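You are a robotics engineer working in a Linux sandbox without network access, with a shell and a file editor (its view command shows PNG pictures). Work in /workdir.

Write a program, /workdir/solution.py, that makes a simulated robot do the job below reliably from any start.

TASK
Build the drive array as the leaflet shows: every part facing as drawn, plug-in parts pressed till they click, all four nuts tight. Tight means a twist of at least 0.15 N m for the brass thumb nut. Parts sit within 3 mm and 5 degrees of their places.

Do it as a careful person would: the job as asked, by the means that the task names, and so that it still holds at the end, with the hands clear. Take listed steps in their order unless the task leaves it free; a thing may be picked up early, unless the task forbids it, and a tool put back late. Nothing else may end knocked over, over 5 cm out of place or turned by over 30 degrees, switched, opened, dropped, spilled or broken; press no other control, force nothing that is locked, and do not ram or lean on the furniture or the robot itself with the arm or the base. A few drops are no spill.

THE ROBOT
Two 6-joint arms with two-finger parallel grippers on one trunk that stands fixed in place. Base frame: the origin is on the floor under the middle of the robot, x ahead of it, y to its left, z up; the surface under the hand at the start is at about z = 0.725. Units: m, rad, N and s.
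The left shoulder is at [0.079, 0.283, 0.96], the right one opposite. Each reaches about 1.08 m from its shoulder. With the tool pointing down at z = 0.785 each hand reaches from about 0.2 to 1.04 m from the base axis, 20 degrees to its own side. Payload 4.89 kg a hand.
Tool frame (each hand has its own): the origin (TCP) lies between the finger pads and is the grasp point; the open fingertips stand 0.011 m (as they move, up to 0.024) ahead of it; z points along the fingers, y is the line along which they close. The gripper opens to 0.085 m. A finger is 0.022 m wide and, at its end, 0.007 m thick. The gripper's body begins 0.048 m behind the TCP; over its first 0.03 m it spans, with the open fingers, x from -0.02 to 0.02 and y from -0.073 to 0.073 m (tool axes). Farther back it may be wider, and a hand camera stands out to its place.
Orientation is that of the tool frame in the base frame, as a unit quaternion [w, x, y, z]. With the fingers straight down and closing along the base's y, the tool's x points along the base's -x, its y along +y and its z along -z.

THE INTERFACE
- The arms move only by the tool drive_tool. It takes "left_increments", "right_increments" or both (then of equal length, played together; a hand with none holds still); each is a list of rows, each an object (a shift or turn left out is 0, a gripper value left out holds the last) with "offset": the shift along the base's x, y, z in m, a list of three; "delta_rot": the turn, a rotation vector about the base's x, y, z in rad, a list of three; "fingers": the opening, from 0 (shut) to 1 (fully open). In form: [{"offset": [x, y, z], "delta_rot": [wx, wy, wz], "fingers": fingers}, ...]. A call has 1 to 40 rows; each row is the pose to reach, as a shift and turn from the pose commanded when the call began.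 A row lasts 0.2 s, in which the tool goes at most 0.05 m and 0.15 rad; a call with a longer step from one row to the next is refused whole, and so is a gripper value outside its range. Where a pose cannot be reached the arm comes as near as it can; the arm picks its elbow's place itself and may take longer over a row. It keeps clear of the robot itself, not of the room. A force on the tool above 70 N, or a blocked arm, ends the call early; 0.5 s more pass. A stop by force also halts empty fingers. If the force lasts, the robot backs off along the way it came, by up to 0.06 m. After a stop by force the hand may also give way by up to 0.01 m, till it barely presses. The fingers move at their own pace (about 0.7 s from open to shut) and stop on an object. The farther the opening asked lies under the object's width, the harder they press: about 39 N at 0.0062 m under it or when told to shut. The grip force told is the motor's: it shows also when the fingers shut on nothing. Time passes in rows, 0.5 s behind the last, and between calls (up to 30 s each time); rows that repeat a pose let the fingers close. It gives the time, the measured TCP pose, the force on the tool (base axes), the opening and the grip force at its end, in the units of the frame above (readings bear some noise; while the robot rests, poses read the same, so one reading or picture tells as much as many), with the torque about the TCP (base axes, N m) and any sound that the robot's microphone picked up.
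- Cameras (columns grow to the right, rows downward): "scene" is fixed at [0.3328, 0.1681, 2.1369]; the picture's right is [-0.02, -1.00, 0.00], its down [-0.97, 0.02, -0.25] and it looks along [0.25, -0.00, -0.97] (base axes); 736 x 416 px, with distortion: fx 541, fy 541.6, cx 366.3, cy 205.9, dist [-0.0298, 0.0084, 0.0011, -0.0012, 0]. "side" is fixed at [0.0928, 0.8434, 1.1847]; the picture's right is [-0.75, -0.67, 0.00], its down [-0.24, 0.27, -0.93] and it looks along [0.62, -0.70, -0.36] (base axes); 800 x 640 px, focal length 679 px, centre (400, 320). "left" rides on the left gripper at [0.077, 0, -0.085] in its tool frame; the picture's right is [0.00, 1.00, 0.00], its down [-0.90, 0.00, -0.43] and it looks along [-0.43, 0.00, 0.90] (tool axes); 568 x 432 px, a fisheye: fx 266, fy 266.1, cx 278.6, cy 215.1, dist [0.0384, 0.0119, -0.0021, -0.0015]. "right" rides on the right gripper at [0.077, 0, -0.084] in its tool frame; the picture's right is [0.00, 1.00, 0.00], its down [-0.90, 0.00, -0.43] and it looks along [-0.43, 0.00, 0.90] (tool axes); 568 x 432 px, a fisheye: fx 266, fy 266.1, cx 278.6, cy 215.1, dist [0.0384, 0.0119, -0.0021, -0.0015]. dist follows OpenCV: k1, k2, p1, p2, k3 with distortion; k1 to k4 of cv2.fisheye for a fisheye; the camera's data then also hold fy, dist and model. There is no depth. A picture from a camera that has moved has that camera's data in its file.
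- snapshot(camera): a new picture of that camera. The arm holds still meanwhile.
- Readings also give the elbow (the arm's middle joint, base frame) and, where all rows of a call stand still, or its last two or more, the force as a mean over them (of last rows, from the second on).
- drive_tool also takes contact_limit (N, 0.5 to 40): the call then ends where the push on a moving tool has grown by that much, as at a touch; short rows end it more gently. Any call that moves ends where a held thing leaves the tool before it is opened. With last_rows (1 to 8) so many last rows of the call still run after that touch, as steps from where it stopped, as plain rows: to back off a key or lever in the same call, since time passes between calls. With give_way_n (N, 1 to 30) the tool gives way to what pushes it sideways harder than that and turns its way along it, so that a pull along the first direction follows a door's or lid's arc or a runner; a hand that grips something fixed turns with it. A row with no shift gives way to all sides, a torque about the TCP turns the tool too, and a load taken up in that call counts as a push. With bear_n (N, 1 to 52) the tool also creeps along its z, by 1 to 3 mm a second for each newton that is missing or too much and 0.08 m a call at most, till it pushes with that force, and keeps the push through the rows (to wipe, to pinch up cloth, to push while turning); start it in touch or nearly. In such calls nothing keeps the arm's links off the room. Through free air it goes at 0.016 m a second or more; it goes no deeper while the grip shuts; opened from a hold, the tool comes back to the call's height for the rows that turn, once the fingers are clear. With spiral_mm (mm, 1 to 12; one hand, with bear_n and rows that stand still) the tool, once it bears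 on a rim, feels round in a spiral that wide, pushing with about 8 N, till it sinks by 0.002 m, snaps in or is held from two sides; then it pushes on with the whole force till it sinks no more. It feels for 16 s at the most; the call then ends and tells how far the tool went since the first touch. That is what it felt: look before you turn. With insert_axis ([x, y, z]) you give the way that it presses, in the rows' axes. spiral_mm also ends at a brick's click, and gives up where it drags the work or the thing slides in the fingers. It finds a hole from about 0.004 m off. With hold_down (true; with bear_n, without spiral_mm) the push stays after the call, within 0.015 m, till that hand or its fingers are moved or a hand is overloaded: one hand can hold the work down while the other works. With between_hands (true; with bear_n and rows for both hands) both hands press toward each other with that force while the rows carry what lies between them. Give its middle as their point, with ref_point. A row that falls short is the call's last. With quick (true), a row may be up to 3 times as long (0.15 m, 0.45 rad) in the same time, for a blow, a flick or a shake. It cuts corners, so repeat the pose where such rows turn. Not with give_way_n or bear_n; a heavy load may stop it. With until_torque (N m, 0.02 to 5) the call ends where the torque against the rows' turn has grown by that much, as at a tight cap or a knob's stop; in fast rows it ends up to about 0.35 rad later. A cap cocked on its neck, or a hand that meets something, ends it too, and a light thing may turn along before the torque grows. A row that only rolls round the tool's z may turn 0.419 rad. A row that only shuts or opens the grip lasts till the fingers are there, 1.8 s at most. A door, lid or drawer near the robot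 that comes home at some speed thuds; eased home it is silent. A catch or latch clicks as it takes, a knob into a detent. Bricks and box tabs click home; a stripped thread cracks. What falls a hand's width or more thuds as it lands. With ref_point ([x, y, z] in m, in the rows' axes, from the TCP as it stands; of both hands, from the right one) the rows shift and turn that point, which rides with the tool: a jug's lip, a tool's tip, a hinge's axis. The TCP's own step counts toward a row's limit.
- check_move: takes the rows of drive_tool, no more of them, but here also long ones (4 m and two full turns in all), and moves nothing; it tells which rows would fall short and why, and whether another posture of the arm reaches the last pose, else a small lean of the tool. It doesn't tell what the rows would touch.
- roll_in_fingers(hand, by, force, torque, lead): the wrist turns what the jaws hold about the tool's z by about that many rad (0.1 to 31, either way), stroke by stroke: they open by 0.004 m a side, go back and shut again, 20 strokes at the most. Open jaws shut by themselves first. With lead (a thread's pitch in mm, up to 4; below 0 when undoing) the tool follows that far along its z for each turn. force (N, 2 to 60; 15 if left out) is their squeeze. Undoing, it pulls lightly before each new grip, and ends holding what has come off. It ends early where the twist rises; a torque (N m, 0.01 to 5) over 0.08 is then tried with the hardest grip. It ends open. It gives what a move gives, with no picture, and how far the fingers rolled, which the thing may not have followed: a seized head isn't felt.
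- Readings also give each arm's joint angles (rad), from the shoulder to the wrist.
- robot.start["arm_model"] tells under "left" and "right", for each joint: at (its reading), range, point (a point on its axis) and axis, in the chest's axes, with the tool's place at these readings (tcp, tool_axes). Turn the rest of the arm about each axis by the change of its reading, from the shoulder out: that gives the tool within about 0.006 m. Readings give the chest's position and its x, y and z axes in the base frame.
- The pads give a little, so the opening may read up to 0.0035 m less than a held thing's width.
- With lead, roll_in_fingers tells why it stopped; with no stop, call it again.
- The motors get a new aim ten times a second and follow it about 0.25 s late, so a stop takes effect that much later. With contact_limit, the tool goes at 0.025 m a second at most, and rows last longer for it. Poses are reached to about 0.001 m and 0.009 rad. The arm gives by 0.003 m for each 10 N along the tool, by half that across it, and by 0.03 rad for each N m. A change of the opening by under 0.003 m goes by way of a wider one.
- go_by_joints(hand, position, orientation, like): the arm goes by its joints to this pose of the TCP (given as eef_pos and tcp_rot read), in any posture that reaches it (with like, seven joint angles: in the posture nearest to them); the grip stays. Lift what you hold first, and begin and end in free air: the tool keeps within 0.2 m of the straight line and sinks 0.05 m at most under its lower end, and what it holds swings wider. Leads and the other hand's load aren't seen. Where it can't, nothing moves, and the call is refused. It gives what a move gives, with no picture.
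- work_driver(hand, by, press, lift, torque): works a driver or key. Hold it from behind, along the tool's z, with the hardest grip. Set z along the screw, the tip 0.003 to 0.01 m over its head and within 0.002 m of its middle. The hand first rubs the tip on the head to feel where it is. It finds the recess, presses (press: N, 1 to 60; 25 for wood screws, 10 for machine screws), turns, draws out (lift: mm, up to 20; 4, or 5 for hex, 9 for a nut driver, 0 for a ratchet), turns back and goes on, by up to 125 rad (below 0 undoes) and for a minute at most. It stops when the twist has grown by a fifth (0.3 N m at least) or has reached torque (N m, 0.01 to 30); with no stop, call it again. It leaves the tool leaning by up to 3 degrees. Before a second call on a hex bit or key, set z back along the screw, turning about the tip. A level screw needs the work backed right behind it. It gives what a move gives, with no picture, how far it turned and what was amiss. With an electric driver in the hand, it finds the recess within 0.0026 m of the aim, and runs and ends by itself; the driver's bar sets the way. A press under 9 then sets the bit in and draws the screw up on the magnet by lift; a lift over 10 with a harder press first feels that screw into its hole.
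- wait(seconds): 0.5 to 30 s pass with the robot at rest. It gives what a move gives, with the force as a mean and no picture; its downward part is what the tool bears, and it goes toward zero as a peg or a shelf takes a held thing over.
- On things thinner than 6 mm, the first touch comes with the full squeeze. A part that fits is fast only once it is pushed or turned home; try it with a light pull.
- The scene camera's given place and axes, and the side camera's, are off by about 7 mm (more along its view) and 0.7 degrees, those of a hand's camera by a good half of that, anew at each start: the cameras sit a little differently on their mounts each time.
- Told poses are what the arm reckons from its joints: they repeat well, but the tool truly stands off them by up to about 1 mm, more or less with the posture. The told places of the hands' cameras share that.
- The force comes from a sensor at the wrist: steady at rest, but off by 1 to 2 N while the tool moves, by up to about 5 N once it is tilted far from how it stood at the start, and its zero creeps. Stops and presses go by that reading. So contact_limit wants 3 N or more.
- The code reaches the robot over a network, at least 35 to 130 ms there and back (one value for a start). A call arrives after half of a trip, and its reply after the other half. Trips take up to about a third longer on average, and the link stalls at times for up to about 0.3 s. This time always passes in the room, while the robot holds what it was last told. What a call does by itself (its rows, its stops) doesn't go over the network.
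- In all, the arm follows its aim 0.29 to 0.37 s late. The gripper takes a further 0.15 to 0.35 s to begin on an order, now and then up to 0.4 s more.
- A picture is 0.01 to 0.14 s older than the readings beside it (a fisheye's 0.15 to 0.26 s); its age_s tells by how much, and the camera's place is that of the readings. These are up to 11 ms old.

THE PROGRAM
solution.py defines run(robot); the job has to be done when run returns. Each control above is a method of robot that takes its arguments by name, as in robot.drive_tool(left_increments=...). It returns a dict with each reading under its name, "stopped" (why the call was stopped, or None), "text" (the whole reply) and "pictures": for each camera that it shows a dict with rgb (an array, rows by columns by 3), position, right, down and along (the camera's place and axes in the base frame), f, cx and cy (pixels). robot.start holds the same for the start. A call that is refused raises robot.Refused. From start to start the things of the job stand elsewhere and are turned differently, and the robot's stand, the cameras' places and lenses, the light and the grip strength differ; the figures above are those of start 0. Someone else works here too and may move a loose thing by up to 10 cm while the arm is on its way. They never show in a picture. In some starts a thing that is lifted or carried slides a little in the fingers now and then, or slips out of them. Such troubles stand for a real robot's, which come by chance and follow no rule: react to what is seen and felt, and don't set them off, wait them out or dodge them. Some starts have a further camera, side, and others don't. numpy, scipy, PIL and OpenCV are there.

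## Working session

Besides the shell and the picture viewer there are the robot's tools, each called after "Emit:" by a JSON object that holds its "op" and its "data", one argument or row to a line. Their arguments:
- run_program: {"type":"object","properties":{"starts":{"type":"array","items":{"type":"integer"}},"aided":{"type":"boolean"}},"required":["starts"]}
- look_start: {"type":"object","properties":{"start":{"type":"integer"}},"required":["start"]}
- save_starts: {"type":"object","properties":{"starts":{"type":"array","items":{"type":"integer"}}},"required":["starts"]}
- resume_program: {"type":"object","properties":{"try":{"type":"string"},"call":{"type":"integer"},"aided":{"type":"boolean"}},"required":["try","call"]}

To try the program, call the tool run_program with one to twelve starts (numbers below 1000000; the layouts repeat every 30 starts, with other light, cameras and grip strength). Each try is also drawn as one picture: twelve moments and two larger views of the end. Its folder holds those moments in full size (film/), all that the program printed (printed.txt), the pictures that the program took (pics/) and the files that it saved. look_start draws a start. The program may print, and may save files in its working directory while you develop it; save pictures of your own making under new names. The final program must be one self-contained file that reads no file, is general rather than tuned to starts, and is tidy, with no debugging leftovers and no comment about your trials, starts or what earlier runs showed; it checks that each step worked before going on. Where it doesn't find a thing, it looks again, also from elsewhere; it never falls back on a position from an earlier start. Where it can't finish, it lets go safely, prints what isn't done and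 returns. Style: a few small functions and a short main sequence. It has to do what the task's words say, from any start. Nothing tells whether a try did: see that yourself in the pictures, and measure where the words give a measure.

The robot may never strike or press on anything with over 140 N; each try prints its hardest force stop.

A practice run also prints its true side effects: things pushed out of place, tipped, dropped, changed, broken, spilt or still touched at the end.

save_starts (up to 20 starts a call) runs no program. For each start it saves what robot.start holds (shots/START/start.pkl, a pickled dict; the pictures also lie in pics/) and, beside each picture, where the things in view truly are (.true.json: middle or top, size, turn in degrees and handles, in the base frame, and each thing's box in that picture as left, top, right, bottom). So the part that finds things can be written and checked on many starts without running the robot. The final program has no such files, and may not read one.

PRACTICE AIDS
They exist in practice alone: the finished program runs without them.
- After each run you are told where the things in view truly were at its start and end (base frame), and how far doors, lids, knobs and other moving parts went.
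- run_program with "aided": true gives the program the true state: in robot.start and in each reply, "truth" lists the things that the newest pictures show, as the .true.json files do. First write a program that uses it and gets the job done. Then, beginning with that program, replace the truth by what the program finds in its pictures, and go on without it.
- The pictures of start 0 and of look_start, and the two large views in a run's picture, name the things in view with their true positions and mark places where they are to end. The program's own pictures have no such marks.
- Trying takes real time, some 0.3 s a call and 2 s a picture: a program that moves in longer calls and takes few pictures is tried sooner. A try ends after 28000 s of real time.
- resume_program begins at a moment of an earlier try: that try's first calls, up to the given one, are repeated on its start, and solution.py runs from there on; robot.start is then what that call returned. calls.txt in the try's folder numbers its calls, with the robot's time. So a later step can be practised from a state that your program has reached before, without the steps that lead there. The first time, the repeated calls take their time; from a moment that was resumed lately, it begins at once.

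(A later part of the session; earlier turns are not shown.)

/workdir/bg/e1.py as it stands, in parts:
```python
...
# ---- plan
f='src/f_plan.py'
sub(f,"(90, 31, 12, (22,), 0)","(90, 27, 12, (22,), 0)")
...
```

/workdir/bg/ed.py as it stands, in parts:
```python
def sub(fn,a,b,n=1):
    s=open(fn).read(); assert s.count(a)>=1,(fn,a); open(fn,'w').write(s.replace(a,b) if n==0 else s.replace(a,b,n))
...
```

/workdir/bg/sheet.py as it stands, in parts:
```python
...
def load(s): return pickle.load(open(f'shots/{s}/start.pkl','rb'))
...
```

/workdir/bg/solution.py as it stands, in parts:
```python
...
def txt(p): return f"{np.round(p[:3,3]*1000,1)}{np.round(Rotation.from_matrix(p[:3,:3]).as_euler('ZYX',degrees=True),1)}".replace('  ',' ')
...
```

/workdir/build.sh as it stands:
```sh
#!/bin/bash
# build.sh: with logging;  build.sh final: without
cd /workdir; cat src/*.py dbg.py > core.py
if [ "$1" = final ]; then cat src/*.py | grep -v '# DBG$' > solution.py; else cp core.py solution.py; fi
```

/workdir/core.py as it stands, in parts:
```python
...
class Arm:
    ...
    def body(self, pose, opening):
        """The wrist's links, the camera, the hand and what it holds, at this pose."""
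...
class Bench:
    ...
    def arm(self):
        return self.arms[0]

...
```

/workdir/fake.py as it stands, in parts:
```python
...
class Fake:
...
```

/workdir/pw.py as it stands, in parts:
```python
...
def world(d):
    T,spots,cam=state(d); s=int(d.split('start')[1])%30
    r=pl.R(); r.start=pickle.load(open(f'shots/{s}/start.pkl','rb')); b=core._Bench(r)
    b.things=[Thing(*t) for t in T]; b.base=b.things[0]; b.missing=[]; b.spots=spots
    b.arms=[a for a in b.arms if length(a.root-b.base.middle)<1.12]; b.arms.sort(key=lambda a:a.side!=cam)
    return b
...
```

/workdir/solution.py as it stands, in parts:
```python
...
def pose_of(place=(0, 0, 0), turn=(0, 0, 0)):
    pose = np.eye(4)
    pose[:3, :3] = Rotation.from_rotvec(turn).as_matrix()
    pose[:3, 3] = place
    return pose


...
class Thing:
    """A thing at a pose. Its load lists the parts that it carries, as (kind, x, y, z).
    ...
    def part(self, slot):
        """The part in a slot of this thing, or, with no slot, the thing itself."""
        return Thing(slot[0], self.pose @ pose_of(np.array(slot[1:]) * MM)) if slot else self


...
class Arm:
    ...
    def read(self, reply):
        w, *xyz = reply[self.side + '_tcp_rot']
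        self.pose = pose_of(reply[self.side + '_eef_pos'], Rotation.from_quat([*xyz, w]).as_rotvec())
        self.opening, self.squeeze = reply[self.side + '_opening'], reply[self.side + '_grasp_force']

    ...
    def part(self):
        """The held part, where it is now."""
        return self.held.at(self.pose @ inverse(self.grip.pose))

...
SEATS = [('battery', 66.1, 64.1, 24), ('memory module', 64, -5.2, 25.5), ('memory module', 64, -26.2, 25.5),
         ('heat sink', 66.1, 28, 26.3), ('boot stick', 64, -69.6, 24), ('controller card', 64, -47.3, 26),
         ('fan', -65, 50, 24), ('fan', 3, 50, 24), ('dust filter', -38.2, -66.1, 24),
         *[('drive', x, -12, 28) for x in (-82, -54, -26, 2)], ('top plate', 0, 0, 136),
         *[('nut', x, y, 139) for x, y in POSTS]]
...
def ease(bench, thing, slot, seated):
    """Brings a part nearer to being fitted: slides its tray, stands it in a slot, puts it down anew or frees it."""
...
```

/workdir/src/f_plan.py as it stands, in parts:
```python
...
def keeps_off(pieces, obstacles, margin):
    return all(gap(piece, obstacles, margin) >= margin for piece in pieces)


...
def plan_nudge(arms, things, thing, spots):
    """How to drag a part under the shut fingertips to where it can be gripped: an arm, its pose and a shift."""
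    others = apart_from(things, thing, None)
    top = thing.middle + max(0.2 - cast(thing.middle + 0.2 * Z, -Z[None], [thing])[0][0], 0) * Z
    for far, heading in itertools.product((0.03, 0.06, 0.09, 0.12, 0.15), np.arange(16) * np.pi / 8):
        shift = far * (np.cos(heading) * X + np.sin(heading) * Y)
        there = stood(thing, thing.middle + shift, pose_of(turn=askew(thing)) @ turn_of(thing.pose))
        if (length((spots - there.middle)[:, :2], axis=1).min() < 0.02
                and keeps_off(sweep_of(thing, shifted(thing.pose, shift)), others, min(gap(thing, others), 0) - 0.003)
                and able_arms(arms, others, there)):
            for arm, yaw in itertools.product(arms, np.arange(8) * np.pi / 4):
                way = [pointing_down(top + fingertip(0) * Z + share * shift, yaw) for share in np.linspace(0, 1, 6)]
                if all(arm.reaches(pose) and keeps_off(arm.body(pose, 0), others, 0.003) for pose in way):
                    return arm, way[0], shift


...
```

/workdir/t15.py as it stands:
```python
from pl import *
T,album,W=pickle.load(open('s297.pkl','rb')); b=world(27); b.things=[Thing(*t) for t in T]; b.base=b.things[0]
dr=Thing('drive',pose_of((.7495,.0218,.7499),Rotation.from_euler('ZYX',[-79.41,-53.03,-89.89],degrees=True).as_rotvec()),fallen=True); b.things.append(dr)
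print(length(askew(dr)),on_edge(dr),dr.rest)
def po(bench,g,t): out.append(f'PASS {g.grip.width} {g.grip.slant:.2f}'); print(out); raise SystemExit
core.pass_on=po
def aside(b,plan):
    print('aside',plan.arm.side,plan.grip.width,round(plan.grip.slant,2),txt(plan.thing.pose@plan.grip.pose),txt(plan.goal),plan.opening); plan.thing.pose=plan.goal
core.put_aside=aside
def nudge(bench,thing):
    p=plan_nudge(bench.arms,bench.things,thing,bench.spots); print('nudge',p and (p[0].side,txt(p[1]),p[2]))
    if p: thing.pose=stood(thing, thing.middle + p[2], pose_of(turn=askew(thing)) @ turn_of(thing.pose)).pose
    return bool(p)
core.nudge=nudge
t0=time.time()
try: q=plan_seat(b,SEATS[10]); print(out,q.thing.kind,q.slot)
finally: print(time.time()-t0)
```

```bash
cd /workdir && export OMP_NUM_THREADS=1 OPENBLAS_NUM_THREADS=1; python - <<'E'
from ed import *
sub('src/f_plan.py',"""    for far, heading in itertools.product((0.03, 0.06, 0.09, 0.12, 0.15), np.arange(16) * np.pi / 8):
""","""    headings = np.arange(16) * np.pi / 8
    for far, heading in itertools.product((0.03, 0.06, 0.09, 0.12, 0.15), headings):
""",1)
sub('src/f_plan.py',"itertools.product(arms, np.arange(8) * np.pi / 4):","itertools.product(arms, headings):",1)
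sub('src/f_plan.py',"keeps_off(arm.body(pose, 0), others, 0.003) for pose in way","keeps_off(arm.body(pose, 0), others, 0.002) for pose in way",1)
E
./build.sh; timeout 100 python t15.py 2>&1 | grep -v "^  " | cut -c1-200; cat fake.py | head -70
```

```text
/workdir/core.py:1777: UserWarning: Gimbal lock detected. Setting third angle to zero since it is not possible to uniquely determine all angles.
0.6452483382200984 False 4
nudge ('left', '[798.6 31. 780.2][ 90.  0. 180.]', array([-0.05543277, -0.02296101, -0.        ]))
['PASS 0.07 1.10']
1.7672269344329834
"""logic-only fake robot: python fake.py layout [caseid ...]"""
import core,sys,time,pickle,copy
from core import *
import importlib
_keep={k:getattr(core,k) for k in('put_aside','drag','note')}; _lf=core._Bench.look_from
import pl
for k,v in _keep.items(): setattr(core,k,v)
core._Bench.look_from=_lf
VERB=[0]
def nt(*a):
    if VERB[0]: _keep['note'](*a)
core.note=nt
class Fake:
    class Refused(Exception): pass
    def __init__(s,start,things):
        s.start=start; s.st={}; s.calls=0; s.warn=[]; s.dropper=None
        for side in('left','right'):
            w,*q=start[side+'_tcp_rot']; s.st[side]=dict(pose=pose_of(start[side+'_eef_pos'],Rotation.from_quat([*q,w]).as_rotvec()),open=.085,held=None,rel=None,sq=0)
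        s.fixed=[Thing(t.kind,t.pose) for t in things if t.kind in('base','tray','rack','leaflet','wall')]
        s.parts=[t.part(sl) for t in things for sl in t.load]+[Thing(t.kind,t.pose) for t in things if t.kind not in('base','tray','rack','leaflet','wall')]
        s.base=s.fixed[0]
    def homes(s,kind):
        return [(s.base.part(x),1) for x in SEATS if x[0]==kind]+[(h.part(x),0) for h in s.fixed for x in HOLDS.get(h.kind,()) if x[0]==kind]
    def reply(s,text='',stopped=None):
        r=dict(text=text,stopped=stopped); s.calls+=1
        for side,a in s.st.items():
            x,y,z,w=Rotation.from_matrix(a['pose'][:3,:3]).as_quat()
            r.update({side+'_tcp_rot':[w,x,y,z],side+'_eef_pos':a['pose'][:3,3].copy(),side+'_opening':a['open'],side+'_grasp_force':a['sq'],side+'_wrist_force':[0,0,0]})
        return r
    def put(s,side,pose):
        a=s.st[side]; old=a['pose']; a['pose']=pose; h=a['held']
        if h:
            new=pose@a['rel']
            if h.kind in SLIDES:
                for p in s.parts:
                    if any(length(p.middle-q.middle)<.003 for q in [h.part(x) for x in (SEATS if h.kind=='base' else HOLDS[h.kind])]): p.pose=new@inverse(h.pose)@p.pose
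            h.pose=new
    def shut(s,side):
        a=s.st[side]; best=None
        for p in s.parts+s.fixed[:1]+[f for f in s.fixed if f.kind=='tray']:
            if length(p.middle-a['pose'][:3,3])>p.model.radius+.03 or gap(Thing('hand',a['pose'],shape=gripper(0)),[p])>0: continue
            w=next((w for w in np.arange(a['open'],0,-.0005) if gap(Thing('hand',a['pose'],shape=gripper(round(w,4))),[p])<0),0)
            if not best or w>best[0]: best=w,p
        a['sq']=30
        if best: a['open'],a['held']=best; a['rel']=inverse(a['pose'])@best[1].pose
        else: a['open']=0
        if s.plan_width and best: a['open']=s.plan_width
    plan_width=None
    def drive_tool(s,contact_limit=None,bear_n=None,spiral_mm=None,insert_axis=None,**k):
        (key,rows),=k.items(); side=key.split('_')[0]; a=s.st[side]; p0=a['pose']; assert 1<=len(rows)<=40
        if 'fingers' in rows[0]:
            f=rows[0]['fingers']*.085; assert 0<=f<=.0851
            if f<a['open']-.002 and f<.001: s.shut(side)
            else:
                h=a['held']; a['open'],a['held'],a['sq']=f,None,0
                if h and h.kind not in SLIDES and not any(o['held'] is h for o in s.st.values()):
                    if not any(length(q.middle-h.middle)<.004 for q,_ in s.homes(h.kind)):
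                        if lowest([h])>TABLE+.004: s.warn.append(f'released {h.kind} {1000*(lowest([h])-TABLE):.0f}up')
                        if length(askew(h))>.08 and h.kind!='nut': s.warn.append(f'released {h.kind} askew {length(askew(h)):.2f}')
                        h.pose=stood(h,h.middle,pose_of(turn=askew(h))@turn_of(h.pose)).pose
        if bear_n: return s.reply()
        for r in rows:
            pose=shifted(turned(p0,r['delta_rot']),r['offset']); prev=a['pose']
            if length((pose-prev)[:3,3])>.0501 or length(turn_between(prev,pose))>.1501: raise s.Refused('step too long')
            s.put(side,pose); h=a['held']
            if h and h.kind not in SLIDES:
                if s.dropper and (t:=s.dropper(s,side,h)): a['held']=None; a['open']=0; return s.reply('left the tool','left the tool')
                if contact_limit and pose[2,3]<prev[2,3]:
                    for q,seat in s.homes(h.kind):
                        if length((q.middle-h.middle)[:2])<.002 and (d:=(q.middle-h.middle)[2]+(.006 if h.kind=='nut' else 0))>=0:
```

```bash
cd /workdir && export OMP_NUM_THREADS=1 OPENBLAS_NUM_THREADS=1; timeout 120 python fake.py 25 | tail -1 | cut -c1-200; cat > t19.py <<'E'
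import fake
from fake import *
T,album,W=pickle.load(open('s297.pkl','rb')); b=pl.world(27); b.things=[Thing(*t) for t in T]; b.base=b.things[0]
dr=Thing('drive',pose_of((.7495,.0218,.7499),Rotation.from_euler('ZYX',[-79.41,-53.03,-89.89],degrees=True).as_rotvec()),fallen=True); b.things.append(dr)
f=Fake(b.robot.start,b.things)
for a in b.arms: a.robot=f
core.seek_anew=lambda *a: print('seek',f.calls,txt(b.arm.pose))
print(core.ease(b,dr,None,b.base.part(SEATS[10])))
E
timeout 60 python t19.py 2>&1 | tail -4; ./build.sh final; python -c "import ast;ast.parse(open('solution.py').read())"; grep -c DBG solution.py; awk 'length>120' solution.py; python -m pyflakes solution.py 2>&1 | head; rm -rf src_022; cp -r src src_022; diff <(cat src_019/*.py | grep -v '# DBG$') solution.py
```

```text
[] 249 10.086589097976685
seek 3 [798.6 31. 784.8][ 90. -0. 180.]
True
0
python3.13: No module named pyflakes
116a117,122
> def drive(*circuit_side):
>     """A drive. Its circuit side shows its colours only out of the shade of a holder."""
>     return [box(0, 0, 9.5, 70, 0, 100, (.9, .9, .92)), *circuit_side,
>             box(-4.5, 0, 0.6, 70, 0, 82, (.62, .62, .62)), box(-4.5, 0, 0.6, 70, 82, 100, (.2, .38, .6))]
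> 
> 
182,183c188,189
<     'drive': [box(0, 0, 9.5, 70, 0, 100, (.9, .9, .92)), box(4.5, 0, 0.6, 70, 0, 100, (.2, .26, .24)),
<               box(-4.5, 0, 0.6, 70, 0, 82, (.62, .62, .62)), box(-4.5, 0, 0.6, 70, 82, 100, (.2, .38, .6))],
---
>     'drive': drive(box(4.5, 0, 0.6, 70, 0, 100, (.2, .26, .24))),
>     'lit drive': drive(box(4.5, 0, 0.6, 70, 0, 100, (.19, .36, .25)), box(4.6, -19, 0.6, 32, 62, 100, (.4, .4, .42))),
260c266
<         return self.shape or model_of(self.kind, self.load)
---
>         return self.shape or model_of('lit drive' if self.fallen and self.kind == 'drive' else self.kind, self.load)
988a995,997
> # The steps by which the pressing fingertips rock a part that has not clicked: aside and down (mm).
> ROCKING = ((1.5, 0), (1.5, 1), (1.5, 1), (-4.5, 0), (-1.5, 1), (-1.5, 1), (3, 2), (1.5, 1), (1.5, 1))
> 
1132,1133c1141,1142
<         steepest, rise = 0 if seated.kind == 'nut' else 1, max(MOUTHS[seated.kind] + 3, 25) * MM
<         return plan_move(arms, things, thing, slot, twins(seated), steepest, rise)
---
>         steepest = 0 if seated.kind == 'nut' else 0.7 if slot else 1
>         return plan_move(arms, things, thing, slot, twins(seated), steepest, max(MOUTHS[seated.kind] + 3, 25) * MM)
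1226a1236,1252
> def plan_nudge(arms, things, thing, spots):
>     """How to drag a part under the shut fingertips to where it can be gripped: an arm, its pose and a shift."""
>     others = apart_from(things, thing, None)
>     top = thing.middle + max(0.2 - cast(thing.middle + 0.2 * Z, -Z[None], [thing])[0][0], 0) * Z
>     headings = np.arange(16) * np.pi / 8
>     for far, heading in itertools.product((0.03, 0.06, 0.09, 0.12, 0.15), headings):
>         shift = far * (np.cos(heading) * X + np.sin(heading) * Y)
>         there = stood(thing, thing.middle + shift, pose_of(turn=askew(thing)) @ turn_of(thing.pose))
>         if (length((spots - there.middle)[:, :2], axis=1).min() < 0.02
>                 and keeps_off(sweep_of(thing, shifted(thing.pose, shift)), others, min(gap(thing, others), 0) - 0.003)
>                 and able_arms(arms, others, there)):
>             for arm, yaw in itertools.product(arms, headings):
>                 way = [pointing_down(top + fingertip(0) * Z + share * shift, yaw) for share in np.linspace(0, 1, 6)]
>                 if all(arm.reaches(pose) and keeps_off(arm.body(pose, 0), others, 0.002) for pose in way):
>                     return arm, way[0], shift
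> 
> 
1497c1523
<         grip.cost += 0.4
---
>         grip.cost, grip.slant = grip.cost + 0.4, grip.slant + 0.2  # a grip that misses counts as steeper
1635a1662,1674
> def nudge(bench, thing):
>     """Drags a fallen part out of a tight place, and finds it anew; False if there is no way to."""
>     if plan := plan_nudge(bench.arms, bench.things, thing, bench.spots):
>         arm, pose, shift = plan
>         bench.use(arm)
>         bench.travel(arm.above(pose, 0.03), 0)
>         arm.follow([shifted(pose, -0.015 * Z)], step=0.003, contact_limit=3)
>         arm.drive(arm.line(arm.pose, shifted(arm.pose, shift), 0.007), bear_n=4)
>         thing.pose = shifted(thing.pose, shift)
>         seek_anew(bench, thing)
>     return bool(plan)
> 
> 
1686c1725
<     """Brings a part nearer to being fitted: slides its tray, stands it in a slot, or puts it down anew."""
---
>     """Brings a part nearer to being fitted: slides its tray, stands it in a slot, puts it down anew or frees it."""
1703c1742
<     return bool(plan)
---
>     return bool(plan) or thing.fallen and nudge(bench, thing)
1754a1794,1805
> def fingers_over(arm, part):
>     return gap(Thing('hand', arm.pose, shape=gripper(0)), [part], 0.1)
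> 
> 
> def rock(arm, part, pose):
>     """Rocks a part under the pressing fingertips till it clicks: it jams where it leans."""
>     across = part.pose[:3, 1] * np.copysign(1, (pose - arm.pose)[:3, 3] @ part.pose[:3, 1])
>     for aside, down in ROCKING:
>         if 'snap' not in arm.heard and -0.004 < fingers_over(arm, part) < 0.008:
>             arm.drive([shifted(arm.pose, share * (aside * across - down * Z) * MM) for share in (0.5, 1)])
> 
> 
1756c1807
<     """Presses a part home with the fingertips, harder if its click is not heard, and feels whether it is down."""
---
>     """Presses a part home with the fingertips, and listens and feels whether it is down."""
1763,1765c1814,1819
<     if not arm.follow(way, step=0.002, contact_limit=35 if clicks else 8) and clicks and 'snap' not in arm.heard:
<         arm.follow([shifted(arm.pose, -0.008 * Z)], step=0.002, contact_limit=15)
<     height = gap(Thing('hand', arm.pose, shape=gripper(0)), [part], 0.1)
---
>     stopped = arm.follow(way, step=0.002, contact_limit=35 if clicks else 8)
>     if clicks and 'snap' not in arm.heard:
>         if stopped:  # the stop has eased the push
>             arm.follow([shifted(arm.pose, -0.01 * Z)], step=0.002)
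>         rock(arm, part, pose)
>     height = fingers_over(arm, part)
1767c1821
<     if 'snap' not in arm.heard and not -0.004 < height < 0.0025:
---
>     if 'snap' not in arm.heard and not -0.004 < height < (0.0005 if clicks else 0.0025):
```

Emit:
{"op": "run_program", "data": {
  "starts": [301,302,304,305,307,313,314,316,320,324,326,328]
}}

```text
start 301: the program ran to its end; ended at 1766 s after 436 calls; force stops 0; side effects: none; picture: runs/022_start301/film.png
truly, at the start (base frame, m): cooling fan middle [0.675, -0.27, 0.755], turned -158.0 degrees; cooling fan middle [0.83, -0.272, 0.755], turned 24.0 degrees; dust filter middle [0.902, -0.124, 0.761], turned -90.0 degrees; top plate middle [0.814, 0.454, 0.739], turned 9.0 degrees; backup battery middle [0.672, 0.188, 0.735], turned 10.0 degrees; memory module middle [0.787, -0.083, 0.748], turned -90.0 degrees; memory module middle [0.786, -0.165, 0.748], turned -90.0 degrees; copper heat sink middle [0.622, 0.13, 0.737], turned -21.0 degrees; boot stick middle [0.822, -0.166, 0.753], turned -90.0 degrees; controller card middle [0.82, -0.086, 0.76], turned -90.0 degrees; array drive middle [0.637, -0.115, 0.783], turned -72.0 degrees; array drive middle [0.646, -0.142, 0.783], turned -72.0 degrees; array drive middle [0.654, -0.169, 0.783], turned -72.0 degrees; array drive middle [0.663, -0.195, 0.783], turned -72.0 degrees; brass thumb nut middle [0.677, 0.246, 0.732], turned 61.0 degrees; brass thumb nut middle [0.655, 0.408, 0.732], turned -13.0 degrees
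truly, at the end (base frame, m): cooling fan middle [0.826, 0.097, 0.779], turned -90.0 degrees; cooling fan middle [0.825, 0.166, 0.779], turned -90.0 degrees; dust filter middle [0.71, 0.138, 0.777], turned -89.0 degrees; top plate middle [0.777, 0.101, 0.875], turned -90.0 degrees; backup battery middle [0.84, 0.035, 0.759], turned -90.0 degrees; memory module middle [0.771, 0.036, 0.766], turned -90.0 degrees; memory module middle [0.751, 0.036, 0.766], turned -90.0 degrees; copper heat sink middle [0.804, 0.035, 0.763], turned 91.0 degrees; boot stick middle [0.707, 0.036, 0.77], turned -90.0 degrees; controller card middle [0.726, 0.036, 0.778], turned -90.0 degrees; array drive middle [0.764, 0.182, 0.803], turned -89.0 degrees; array drive middle [0.764, 0.154, 0.803], turned -89.0 degrees; array drive middle [0.764, 0.126, 0.803], turned -89.0 degrees; array drive middle [0.764, 0.098, 0.803], turned -89.0 degrees; brass thumb nut middle [0.704, 0.206, 0.871], turned 38.0 degrees; brass thumb nut middle [0.846, 0.207, 0.871], turned 34.0 degrees

start 302: the program ran to its end; ended at 1841 s after 493 calls; force stops 0; side effects: none; picture: runs/022_start302/film.png
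truly, at the start (base frame, m): cooling fan middle [0.722, -0.236, 0.747], turned -95.0 degrees; cooling fan middle [1.007, -0.213, 0.755], turned -97.0 degrees; dust filter middle [0.894, -0.217, 0.761], turned -90.0 degrees; top plate middle [0.818, 0.327, 0.739], turned -3.0 degrees; backup battery middle [0.688, -0.061, 0.735], turned 33.0 degrees; memory module middle [0.777, -0.176, 0.748], turned -90.0 degrees; memory module middle [0.778, -0.258, 0.748], turned -90.0 degrees; copper heat sink middle [0.607, 0.2, 0.737], turned 155.0 degrees; boot stick middle [0.814, -0.259, 0.753], turned -90.0 degrees; controller card middle [0.811, -0.179, 0.76], turned -90.0 degrees; array drive middle [0.646, -0.138, 0.783], turned -83.0 degrees; array drive middle [0.649, -0.166, 0.783], turned -83.0 degrees; array drive middle [0.653, -0.194, 0.783], turned -83.0 degrees; array drive middle [0.656, -0.221, 0.783], turned -83.0 degrees; brass thumb nut middle [0.643, 0.122, 0.732], turned 19.0 degrees; brass thumb nut middle [0.702, 0.154, 0.732], turned 36.0 degrees
truly, at the end (base frame, m): cooling fan middle [0.839, 0.089, 0.779], turned -84.0 degrees; cooling fan middle [0.846, 0.021, 0.779], turned -84.0 degrees; dust filter middle [0.727, 0.051, 0.777], turned -84.0 degrees; top plate middle [0.797, 0.02, 0.875], turned -84.0 degrees; backup battery middle [0.866, -0.04, 0.759], turned -84.0 degrees; memory module middle [0.798, -0.045, 0.766], turned -84.0 degrees; memory module middle [0.776, -0.047, 0.766], turned -84.0 degrees; copper heat sink middle [0.831, -0.044, 0.763], turned -84.0 degrees; boot stick middle [0.734, -0.051, 0.77], turned -84.0 degrees; controller card middle [0.752, -0.05, 0.778], turned -84.0 degrees; array drive middle [0.776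, 0.1, 0.803], turned -84.0 degrees; array drive middle [0.779, 0.072, 0.803], turned -84.0 degrees; array drive middle [0.782, 0.044, 0.803], turned -84.0 degrees; array drive middle [0.785, 0.016, 0.803], turned -84.0 degrees; brass thumb nut middle [0.877, -0.079, 0.871], turned 35.0 degrees; brass thumb nut middle [0.715, 0.118, 0.871], turned 60.0 degrees
Trouble: the battery needs another grip.
Trouble: the fan needs another grip.

start 304: the program ran to its end; ended at 1879 s after 452 calls; force stops 0; side effects: none; picture: runs/022_start304/film.png
truly, at the start (base frame, m): cooling fan middle [0.428, -0.797, 0.755], turned 29.0 degrees; cooling fan middle [0.503, -0.886, 0.755], turned -126.0 degrees; dust filter middle [0.601, -0.742, 0.761], turned -135.0 degrees; top plate middle [0.902, -0.301, 0.739], turned -151.0 degrees; backup battery middle [0.558, -0.47, 0.735], turned 9.0 degrees; memory module middle [0.548, -0.631, 0.748], turned -135.0 degrees; memory module middle [0.49, -0.689, 0.748], turned -135.0 degrees; copper heat sink middle [0.595, -0.363, 0.737], turned 21.0 degrees; boot stick middle [0.515, -0.716, 0.753], turned -135.0 degrees; controller card middle [0.57, -0.657, 0.76], turned -135.0 degrees; array drive middle [0.464, -0.542, 0.783], turned -116.0 degrees; array drive middle [0.452, -0.567, 0.783], turned -116.0 degrees; array drive middle [0.44, -0.592, 0.783], turned -116.0 degrees; array drive middle [0.427, -0.617, 0.783], turned -116.0 degrees; brass thumb nut middle [0.714, -0.264, 0.732], turned -50.0 degrees; brass thumb nut middle [0.789, -0.196, 0.732], turned -17.0 degrees
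truly, at the end (base frame, m): cooling fan middle [0.751, -0.543, 0.779], turned -135.0 degrees; cooling fan middle [0.8, -0.494, 0.779], turned -135.0 degrees; dust filter middle [0.698, -0.432, 0.777], turned -135.0 degrees; top plate middle [0.717, -0.505, 0.875], turned -135.0 degrees; backup battery middle [0.716, -0.597, 0.759], turned -135.0 degrees; memory module middle [0.669, -0.547, 0.766], turned -135.0 degrees; memory module middle [0.654, -0.532, 0.766], turned -135.0 degrees; copper heat sink middle [0.691, -0.572, 0.763], turned 45.0 degrees; boot stick middle [0.624, -0.502, 0.769], turned -135.0 degrees; controller card middle [0.637, -0.515, 0.778], turned -135.0 degrees; array drive middle [0.767, -0.439, 0.803], turned -135.0 degrees; array drive middle [0.747, -0.459, 0.803], turned -135.0 degrees; array drive middle [0.727, -0.478, 0.803], turned -135.0 degrees; array drive middle [0.708, -0.498, 0.803], turned -135.0 degrees; brass thumb nut middle [0.843, -0.481, 0.871], turned -115.0 degrees; brass thumb nut middle [0.693, -0.63, 0.871], turned -174.0 degrees
Trouble: the nut slipped out of the fingers.

start 305: the program ran to its end; ended at 2047 s after 539 calls; force stops 0; side effects: none; picture: runs/022_start305/film.png
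truly, at the start (base frame, m): cooling fan middle [0.919, -0.272, 0.755], turned -7.0 degrees; cooling fan middle [1.04, -0.272, 0.755], turned 94.0 degrees; dust filter middle [0.993, -0.143, 0.761], turned -96.0 degrees; top plate middle [0.977, 0.453, 0.739], turned 15.0 degrees; backup battery middle [0.785, 0.036, 0.735], turned -19.0 degrees; memory module middle [0.881, -0.091, 0.748], turned -96.0 degrees; memory module middle [0.873, -0.173, 0.748], turned -96.0 degrees; copper heat sink middle [0.927, 0.29, 0.737], turned 161.0 degrees; boot stick middle [0.909, -0.177, 0.753], turned -96.0 degrees; controller card middle [0.914, -0.097, 0.76], turned -96.0 degrees; array drive middle [0.734, -0.114, 0.783], turned -79.0 degrees; array drive middle [0.739, -0.141, 0.783], turned -79.0 degrees; array drive middle [0.744, -0.169, 0.783], turned -79.0 degrees; array drive middle [0.749, -0.196, 0.783], turned -79.0 degrees; brass thumb nut middle [0.793, 0.283, 0.732], turned 73.0 degrees; brass thumb nut middle [0.762, 0.166, 0.732], turned 176.0 degrees
truly, at the end (base frame, m): cooling fan middle [0.835, 0.148, 0.779], turned -90.0 degrees; cooling fan middle [0.835, 0.079, 0.779], turned -90.0 degrees; dust filter middle [0.72, 0.119, 0.777], turned -90.0 degrees; top plate middle [0.786, 0.081, 0.875], turned -90.0 degrees; backup battery middle [0.85, 0.016, 0.759], turned -90.0 degrees; memory module middle [0.781, 0.017, 0.766], turned -90.0 degrees; memory module middle [0.76, 0.017, 0.766], turned -90.0 degrees; copper heat sink middle [0.814, 0.016, 0.763], turned -90.0 degrees; boot stick middle [0.717, 0.017, 0.77], turned -90.0 degrees; controller card middle [0.735, 0.017, 0.778], turned -90.0 degrees; array drive middle [0.773, 0.163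, 0.803], turned -90.0 degrees; array drive middle [0.773, 0.135, 0.803], turned -90.0 degrees; array drive middle [0.773, 0.107, 0.803], turned -90.0 degrees; array drive middle [0.774, 0.079, 0.803], turned -90.0 degrees; brass thumb nut middle [0.856, 0.188, 0.871], turned 11.0 degrees; brass thumb nut middle [0.715, -0.025, 0.871], turned 32.0 degrees
Trouble: the battery slipped out of the fingers.
Trouble: the nut slipped out of the fingers.

start 307: the program ran to its end; ended at 1785 s after 497 calls; force stops 0; side effects: none; picture: runs/022_start307/film.png
truly, at the start (base frame, m): cooling fan middle [0.985, -0.132, 0.755], turned -80.0 degrees; cooling fan middle [0.805, -0.265, 0.755], turned -101.0 degrees; dust filter middle [0.9, -0.1, 0.761], turned -90.0 degrees; top plate middle [0.772, 0.414, 0.739], turned -6.0 degrees; backup battery middle [0.599, -0.124, 0.735], turned 79.0 degrees; memory module middle [0.784, -0.059, 0.748], turned -90.0 degrees; memory module middle [0.784, -0.141, 0.748], turned -90.0 degrees; copper heat sink middle [0.684, 0.139, 0.737], turned 59.0 degrees; boot stick middle [0.82, -0.142, 0.753], turned -90.0 degrees; controller card middle [0.818, -0.062, 0.76], turned -90.0 degrees; array drive middle [0.678, -0.024, 0.783], turned -75.0 degrees; array drive middle [0.685, -0.051, 0.783], turned -75.0 degrees; array drive middle [0.692, -0.078, 0.783], turned -75.0 degrees; array drive middle [0.699, -0.105, 0.783], turned -75.0 degrees; brass thumb nut middle [0.61, 0.36, 0.732], turned -31.0 degrees; brass thumb nut middle [0.764, 0.579, 0.732], turned -150.0 degrees
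truly, at the end (base frame, m): cooling fan middle [0.853, 0.17, 0.779], turned -92.0 degrees; cooling fan middle [0.857, 0.239, 0.779], turned -92.0 degrees; dust filter middle [0.739, 0.216, 0.777], turned -92.0 degrees; top plate middle [0.772, 0.414, 0.739], turned -6.0 degrees; backup battery middle [0.865, 0.106, 0.759], turned -93.0 degrees; memory module middle [0.775, 0.112, 0.766], turned -93.0 degrees; memory module middle [0.796, 0.111, 0.766], turned -92.0 degrees; copper heat sink middle [0.829, 0.108, 0.763], turned 87.0 degrees; boot stick middle [0.732, 0.114, 0.77], turned -93.0 degrees; controller card middle [0.75, 0.113, 0.778], turned -93.0 degrees; array drive middle [0.681, -0.035, 0.796], turned -75.0 degrees; array drive middle [0.685, -0.052, 0.783], turned -75.0 degrees; array drive middle [0.692, -0.078, 0.783], turned -75.0 degrees; array drive middle [0.699, -0.105, 0.783], turned -75.0 degrees; brass thumb nut middle [0.61, 0.36, 0.732], turned -31.0 degrees; brass thumb nut middle [0.764, 0.579, 0.732], turned -150.0 degrees
Trouble: the fan slipped out of the fingers.
Trouble: the drive slipped out of the fingers.
Trouble: the drive is not found.
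Trouble: the drive was not where it had been.
Trouble: the drive is not found.
Trouble: the drive was not where it had been.
Trouble: the drive was not where it had been.
Trouble: the drive cannot be brought to its seat.
Not fitted: drive, drive, drive, drive, top plate, nut, nut, nut, nut

start 313: the program ran to its end; ended at 1754 s after 439 calls; force stops 0; side effects: none; picture: runs/022_start313/film.png
truly, at the start (base frame, m): cooling fan middle [0.669, -0.232, 0.755], turned -60.0 degrees; cooling fan middle [0.95, -0.286, 0.755], turned 97.0 degrees; dust filter middle [0.91, -0.133, 0.761], turned -92.0 degrees; top plate middle [0.825, 0.345, 0.739], turned 0.0 degrees; backup battery middle [0.678, 0.1, 0.735], turned -5.0 degrees; memory module middle [0.795, -0.089, 0.748], turned -92.0 degrees; memory module middle [0.793, -0.171, 0.748], turned -92.0 degrees; copper heat sink middle [0.605, 0.306, 0.737], turned 126.0 degrees; boot stick middle [0.828, -0.173, 0.753], turned -92.0 degrees; controller card middle [0.828, -0.093, 0.76], turned -92.0 degrees; array drive middle [0.689, -0.062, 0.783], turned -83.0 degrees; array drive middle [0.692, -0.089, 0.783], turned -83.0 degrees; array drive middle [0.696, -0.117, 0.783], turned -83.0 degrees; array drive middle [0.7, -0.145, 0.783], turned -83.0 degrees; brass thumb nut middle [0.712, 0.472, 0.732], turned -134.0 degrees; brass thumb nut middle [0.67, 0.224, 0.732], turned -137.0 degrees
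truly, at the end (base frame, m): cooling fan middle [0.825, 0.167, 0.779], turned -90.0 degrees; cooling fan middle [0.825, 0.098, 0.779], turned -90.0 degrees; dust filter middle [0.709, 0.139, 0.777], turned -90.0 degrees; top plate middle [0.776, 0.102, 0.875], turned -89.0 degrees; backup battery middle [0.84, 0.035, 0.759], turned -90.0 degrees; memory module middle [0.77, 0.037, 0.766], turned -90.0 degrees; memory module middle [0.75, 0.037, 0.766], turned -90.0 degrees; copper heat sink middle [0.804, 0.035, 0.763], turned 91.0 degrees; boot stick middle [0.707, 0.037, 0.769], turned -90.0 degrees; controller card middle [0.725, 0.037, 0.778], turned -90.0 degrees; array drive middle [0.762, 0.183, 0.803], turned -89.0 degrees; array drive middle [0.763, 0.155, 0.803], turned -90.0 degrees; array drive middle [0.763, 0.127, 0.803], turned -89.0 degrees; array drive middle [0.763, 0.099, 0.803], turned -90.0 degrees; brass thumb nut middle [0.845, 0.207, 0.871], turned 21.0 degrees; brass thumb nut middle [0.703, 0.206, 0.871], turned 34.0 degrees
Trouble: the nut was not where it had been.

start 314: the program ran to its end; ended at 1845 s after 456 calls; force stops 0; side effects: none; picture: runs/022_start314/film.png
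truly, at the start (base frame, m): cooling fan middle [0.974, -0.192, 0.755], turned -8.0 degrees; cooling fan middle [0.743, -0.114, 0.755], turned 86.0 degrees; dust filter middle [0.9, -0.1, 0.761], turned -90.0 degrees; top plate middle [0.825, 0.395, 0.739], turned 0.0 degrees; backup battery middle [0.669, 0.017, 0.735], turned 2.0 degrees; memory module middle [0.784, -0.059, 0.748], turned -90.0 degrees; memory module middle [0.784, -0.141, 0.748], turned -90.0 degrees; copper heat sink middle [0.651, 0.337, 0.737], turned 167.0 degrees; boot stick middle [0.82, -0.142, 0.753], turned -90.0 degrees; controller card middle [0.818, -0.062, 0.76], turned -90.0 degrees; array drive middle [0.644, -0.083, 0.783], turned -82.0 degrees; array drive middle [0.648, -0.111, 0.783], turned -82.0 degrees; array drive middle [0.651, -0.139, 0.783], turned -82.0 degrees; array drive middle [0.655, -0.167, 0.783], turned -82.0 degrees; brass thumb nut middle [0.695, 0.153, 0.732], turned 81.0 degrees; brass thumb nut middle [0.921, 0.226, 0.732], turned 103.0 degrees
truly, at the end (base frame, m): cooling fan middle [0.825, 0.156, 0.779], turned -90.0 degrees; cooling fan middle [0.825, 0.225, 0.779], turned -90.0 degrees; dust filter middle [0.709, 0.198, 0.777], turned -90.0 degrees; top plate middle [0.775, 0.16, 0.875], turned -90.0 degrees; backup battery middle [0.839, 0.093, 0.759], turned -90.0 degrees; memory module middle [0.77, 0.095, 0.766], turned -90.0 degrees; memory module middle [0.749, 0.095, 0.766], turned -90.0 degrees; copper heat sink middle [0.803, 0.093, 0.763], turned 90.0 degrees; boot stick middle [0.706, 0.096, 0.77], turned -90.0 degrees; controller card middle [0.724, 0.095, 0.778], turned -90.0 degrees; array drive middle [0.763, 0.241, 0.803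], turned -90.0 degrees; array drive middle [0.763, 0.213, 0.803], turned -90.0 degrees; array drive middle [0.763, 0.185, 0.803], turned -90.0 degrees; array drive middle [0.763, 0.157, 0.803], turned -90.0 degrees; brass thumb nut middle [0.847, 0.265, 0.871], turned 128.0 degrees; brass thumb nut middle [0.705, 0.265, 0.871], turned 70.0 degrees

start 316: the program ran to its end; ended at 1818 s after 469 calls; force stops 0; side effects: none; picture: runs/022_start316/film.png
truly, at the start (base frame, m): cooling fan middle [1.076, -0.231, 0.755], turned -26.0 degrees; cooling fan middle [0.712, -0.275, 0.755], turned 160.0 degrees; dust filter middle [0.952, -0.229, 0.761], turned -96.0 degrees; top plate middle [0.806, 0.282, 0.739], turned -8.0 degrees; backup battery middle [0.647, 0.191, 0.735], turned 88.0 degrees; memory module middle [0.842, -0.175, 0.748], turned -96.0 degrees; memory module middle [0.833, -0.257, 0.748], turned -96.0 degrees; copper heat sink middle [0.725, 0.137, 0.737], turned 55.0 degrees; boot stick middle [0.868, -0.262, 0.753], turned -96.0 degrees; controller card middle [0.875, -0.182, 0.76], turned -96.0 degrees; array drive middle [0.686, -0.099, 0.783], turned -87.0 degrees; array drive middle [0.688, -0.127, 0.783], turned -87.0 degrees; array drive middle [0.689, -0.155, 0.783], turned -87.0 degrees; array drive middle [0.69, -0.183, 0.783], turned -87.0 degrees; brass thumb nut middle [0.65, 0.33, 0.732], turned 43.0 degrees; brass thumb nut middle [0.814, 0.457, 0.732], turned 62.0 degrees
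truly, at the end (base frame, m): cooling fan middle [0.844, 0.049, 0.779], turned -90.0 degrees; cooling fan middle [0.843, 0.117, 0.779], turned -89.0 degrees; dust filter middle [0.728, 0.088, 0.777], turned -89.0 degrees; top plate middle [0.795, 0.051, 0.875], turned -89.0 degrees; backup battery middle [0.859, -0.014, 0.759], turned -89.0 degrees; memory module middle [0.79, -0.013, 0.766], turned -90.0 degrees; memory module middle [0.769, -0.013, 0.766], turned -90.0 degrees; copper heat sink middle [0.823, -0.015, 0.763], turned -89.0 degrees; boot stick middle [0.726, -0.014, 0.77], turned -89.0 degrees; controller card middle [0.745, -0.014, 0.778], turned -89.0 degrees; array drive middle [0.781, 0.133, 0.803], turned -89.0 degrees; array drive middle [0.782, 0.105, 0.803], turned -89.0 degrees; array drive middle [0.782, 0.077, 0.803], turned -89.0 degrees; array drive middle [0.783, 0.049, 0.803], turned -89.0 degrees; brass thumb nut middle [0.725, -0.056, 0.871], turned -96.0 degrees; brass thumb nut middle [0.864, 0.158, 0.871], turned -25.0 degrees
Trouble: the nut was not where it had been.

start 320: the program ran to its end; ended at 805 s after 242 calls; force stops 0; side effects: none; picture: runs/022_start320/film.png
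truly, at the start (base frame, m): cooling fan middle [1.047, -0.049, 0.755], turned 132.0 degrees; cooling fan middle [0.836, -0.205, 0.755], turned 168.0 degrees; dust filter middle [0.888, -0.059, 0.761], turned -88.0 degrees; top plate middle [0.83, 0.474, 0.739], turned -89.0 degrees; backup battery middle [0.694, 0.061, 0.735], turned -59.0 degrees; memory module middle [0.77, -0.022, 0.748], turned -88.0 degrees; memory module middle [0.774, -0.104, 0.748], turned -88.0 degrees; copper heat sink middle [0.623, 0.079, 0.737], turned 164.0 degrees; boot stick middle [0.81, -0.104, 0.753], turned -88.0 degrees; controller card middle [0.804, -0.024, 0.76], turned -88.0 degrees; array drive middle [0.651, -0.01, 0.783], turned -84.0 degrees; array drive middle [0.653, -0.038, 0.783], turned -84.0 degrees; array drive middle [0.656, -0.066, 0.783], turned -84.0 degrees; array drive middle [0.659, -0.094, 0.783], turned -84.0 degrees; brass thumb nut middle [0.664, 0.268, 0.732], turned 126.0 degrees; brass thumb nut middle [0.674, 0.553, 0.732], turned 130.0 degrees
truly, at the end (base frame, m): cooling fan middle [1.047, -0.049, 0.755], turned 132.0 degrees; cooling fan middle [0.836, -0.205, 0.755], turned 168.0 degrees; dust filter middle [0.888, -0.059, 0.761], turned -88.0 degrees; top plate middle [0.83, 0.474, 0.739], turned -89.0 degrees; backup battery middle [0.879, 0.134, 0.759], turned -90.0 degrees; memory module middle [0.81, 0.136, 0.766], turned -90.0 degrees; memory module middle [0.789, 0.136, 0.766], turned -90.0 degrees; copper heat sink middle [0.669, 0.093, 0.745], turned 47.0 degrees; boot stick middle [0.81, -0.104, 0.753], turned -88.0 degrees; controller card middle [0.804, -0.024, 0.76], turned -88.0 degrees; array drive middle [0.651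, -0.01, 0.783], turned -84.0 degrees; array drive middle [0.653, -0.038, 0.783], turned -84.0 degrees; array drive middle [0.656, -0.066, 0.783], turned -84.0 degrees; array drive middle [0.659, -0.094, 0.783], turned -84.0 degrees; brass thumb nut middle [0.664, 0.268, 0.732], turned 126.0 degrees; brass thumb nut middle [0.674, 0.553, 0.732], turned 130.0 degrees
Trouble: the heat sink slipped out of the fingers.
Trouble: the heat sink slipped out of the fingers.
Trouble: the heat sink needs another grip.
Trouble: the heat sink needs another grip.
Trouble: the heat sink needs another grip.
Trouble: the heat sink needs another grip.
Trouble: the heat sink needs another grip.
Trouble: the heat sink needs another grip.
Trouble: the heat sink needs another grip.
Trouble: the heat sink needs another grip.
Trouble: the heat sink needs another grip.
Trouble: the heat sink needs another grip.
Not fitted: heat sink, boot stick, controller card, fan, fan, dust filter, drive, drive, drive, drive, top plate, nut, nut, nut, nut

start 324: the program ran to its end; ended at 1567 s after 383 calls; force stops 0; side effects: none; picture: runs/022_start324/film.png
truly, at the start (base frame, m): cooling fan middle [0.984, -0.073, 0.755], turned 160.0 degrees; cooling fan middle [0.732, 0.037, 0.755], turned -98.0 degrees; dust filter middle [0.9, 0.0, 0.761], turned -90.0 degrees; top plate middle [0.818, 0.479, 0.739], turned 3.0 degrees; backup battery middle [0.609, 0.268, 0.735], turned 107.0 degrees; memory module middle [0.784, 0.041, 0.748], turned -90.0 degrees; memory module middle [0.784, -0.041, 0.748], turned -90.0 degrees; copper heat sink middle [0.636, 0.51, 0.737], turned -14.0 degrees; boot stick middle [0.82, -0.042, 0.753], turned -90.0 degrees; controller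 card middle [0.818, 0.038, 0.76], turned -90.0 degrees; array drive middle [0.656, 0.186, 0.783], turned -95.0 degrees; array drive middle [0.653, 0.158, 0.783], turned -95.0 degrees; array drive middle [0.651, 0.13, 0.783], turned -95.0 degrees; array drive middle [0.649, 0.102, 0.783], turned -95.0 degrees; brass thumb nut middle [0.621, 0.419, 0.732], turned 68.0 degrees; brass thumb nut middle [0.668, 0.381, 0.732], turned -176.0 degrees
truly, at the end (base frame, m): cooling fan middle [0.865, 0.246, 0.779], turned -90.0 degrees; cooling fan middle [0.865, 0.315, 0.779], turned -90.0 degrees; dust filter middle [0.749, 0.288, 0.777], turned -90.0 degrees; top plate middle [0.816, 0.249, 0.875], turned -90.0 degrees; backup battery middle [0.879, 0.183, 0.759], turned -90.0 degrees; memory module middle [0.81, 0.185, 0.766], turned -90.0 degrees; memory module middle [0.789, 0.185, 0.766], turned -90.0 degrees; copper heat sink middle [0.843, 0.183, 0.763], turned -90.0 degrees; boot stick middle [0.746, 0.185, 0.77], turned -90.0 degrees; controller card middle [0.764, 0.185, 0.778], turned -90.0 degrees; array drive middle [0.803, 0.331, 0.803], turned -90.0 degrees; array drive middle [0.803, 0.303, 0.803], turned -90.0 degrees; array drive middle [0.803, 0.275, 0.803], turned -90.0 degrees; array drive middle [0.803, 0.247, 0.803], turned -90.0 degrees; brass thumb nut middle [0.886, 0.355, 0.871], turned -13.0 degrees; brass thumb nut middle [0.886, 0.143, 0.871], turned 153.0 degrees

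start 326: the program ran to its end; ended at 1777 s after 428 calls; force stops 0; side effects: none; picture: runs/022_start326/film.png
truly, at the start (base frame, m): cooling fan middle [0.629, 0.107, 0.755], turned -143.0 degrees; cooling fan middle [0.633, -0.241, 0.755], turned 33.0 degrees; dust filter middle [0.909, -0.088, 0.761], turned -89.0 degrees; top plate middle [0.807, 0.385, 0.739], turned -7.0 degrees; backup battery middle [0.69, 0.184, 0.735], turned -96.0 degrees; memory module middle [0.793, -0.049, 0.748], turned -89.0 degrees; memory module middle [0.794, -0.131, 0.748], turned -89.0 degrees; copper heat sink middle [0.629, 0.226, 0.737], turned 8.0 degrees; boot stick middle [0.83, -0.131, 0.753], turned -89.0 degrees; controller card middle [0.827, -0.052, 0.76], turned -89.0 degrees; array drive middle [0.706, -0.068, 0.783], turned -91.0 degrees; array drive middle [0.705, -0.096, 0.783], turned -91.0 degrees; array drive middle [0.705, -0.124, 0.783], turned -91.0 degrees; array drive middle [0.705, -0.152, 0.783], turned -91.0 degrees; brass thumb nut middle [0.621, 0.493, 0.732], turned -118.0 degrees; brass thumb nut middle [0.607, 0.335, 0.732], turned 34.0 degrees
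truly, at the end (base frame, m): cooling fan middle [0.844, 0.217, 0.779], turned -90.0 degrees; cooling fan middle [0.845, 0.149, 0.779], turned -89.0 degrees; dust filter middle [0.728, 0.188, 0.777], turned -89.0 degrees; top plate middle [0.796, 0.151, 0.875], turned 91.0 degrees; backup battery middle [0.86, 0.085, 0.759], turned -89.0 degrees; memory module middle [0.791, 0.087, 0.766], turned -89.0 degrees; memory module middle [0.77, 0.086, 0.766], turned -90.0 degrees; copper heat sink middle [0.824, 0.085, 0.763], turned -89.0 degrees; boot stick middle [0.727, 0.086, 0.77], turned -89.0 degrees; controller card middle [0.745, 0.086, 0.778], turned -89.0 degrees; array drive middle [0.782, 0.233, 0.803], turned -89.0 degrees; array drive middle [0.782, 0.205, 0.803], turned -89.0 degrees; array drive middle [0.783, 0.177, 0.803], turned -90.0 degrees; array drive middle [0.783, 0.149, 0.803], turned -90.0 degrees; brass thumb nut middle [0.725, 0.044, 0.871], turned 62.0 degrees; brass thumb nut middle [0.867, 0.045, 0.871], turned -154.0 degrees

start 328: the program ran to its end; ended at 1948 s after 513 calls; force stops 0; side effects: none; picture: runs/022_start328/film.png
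truly, at the start (base frame, m): cooling fan middle [0.929, -0.223, 0.763], turned -10.0 degrees; cooling fan middle [1.085, -0.207, 0.755], turned 95.0 degrees; dust filter middle [0.989, -0.14, 0.761], turned -87.0 degrees; top plate middle [0.925, 0.345, 0.739], turned 0.0 degrees; backup battery middle [0.717, 0.224, 0.735], turned 128.0 degrees; memory module middle [0.871, -0.106, 0.748], turned -87.0 degrees; memory module middle [0.876, -0.188, 0.748], turned -87.0 degrees; copper heat sink middle [0.788, 0.217, 0.737], turned -144.0 degrees; boot stick middle [0.912, -0.187, 0.753], turned -87.0 degrees; controller card middle [0.905, -0.107, 0.76], turned -87.0 degrees; array drive middle [0.735, -0.081, 0.783], turned -89.0 degrees; array drive middle [0.735, -0.109, 0.783], turned -89.0 degrees; array drive middle [0.736, -0.137, 0.783], turned -89.0 degrees; array drive middle [0.736, -0.165, 0.783], turned -89.0 degrees; brass thumb nut middle [0.861, 0.465, 0.732], turned 45.0 degrees; brass thumb nut middle [0.768, 0.49, 0.732], turned -178.0 degrees
truly, at the end (base frame, m): cooling fan middle [0.835, 0.196, 0.779], turned -90.0 degrees; cooling fan middle [0.836, 0.127, 0.779], turned -90.0 degrees; dust filter middle [0.719, 0.168, 0.777], turned -90.0 degrees; top plate middle [0.785, 0.131, 0.875], turned -90.0 degrees; backup battery middle [0.85, 0.064, 0.759], turned -90.0 degrees; memory module middle [0.781, 0.066, 0.766], turned -90.0 degrees; memory module middle [0.76, 0.066, 0.766], turned -90.0 degrees; copper heat sink middle [0.814, 0.064, 0.763], turned 90.0 degrees; boot stick middle [0.717, 0.066, 0.77], turned -90.0 degrees; controller card middle [0.735, 0.066, 0.778], turned -90.0 degrees; array drive middle [0.774, 0.212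, 0.803], turned -90.0 degrees; array drive middle [0.774, 0.184, 0.803], turned -90.0 degrees; array drive middle [0.774, 0.156, 0.803], turned -90.0 degrees; array drive middle [0.774, 0.128, 0.803], turned -90.0 degrees; brass thumb nut middle [0.857, 0.236, 0.871], turned 1.0 degrees; brass thumb nut middle [0.715, 0.024, 0.871], turned 14.0 degrees
Trouble: the memory module has caught on its seat.
```

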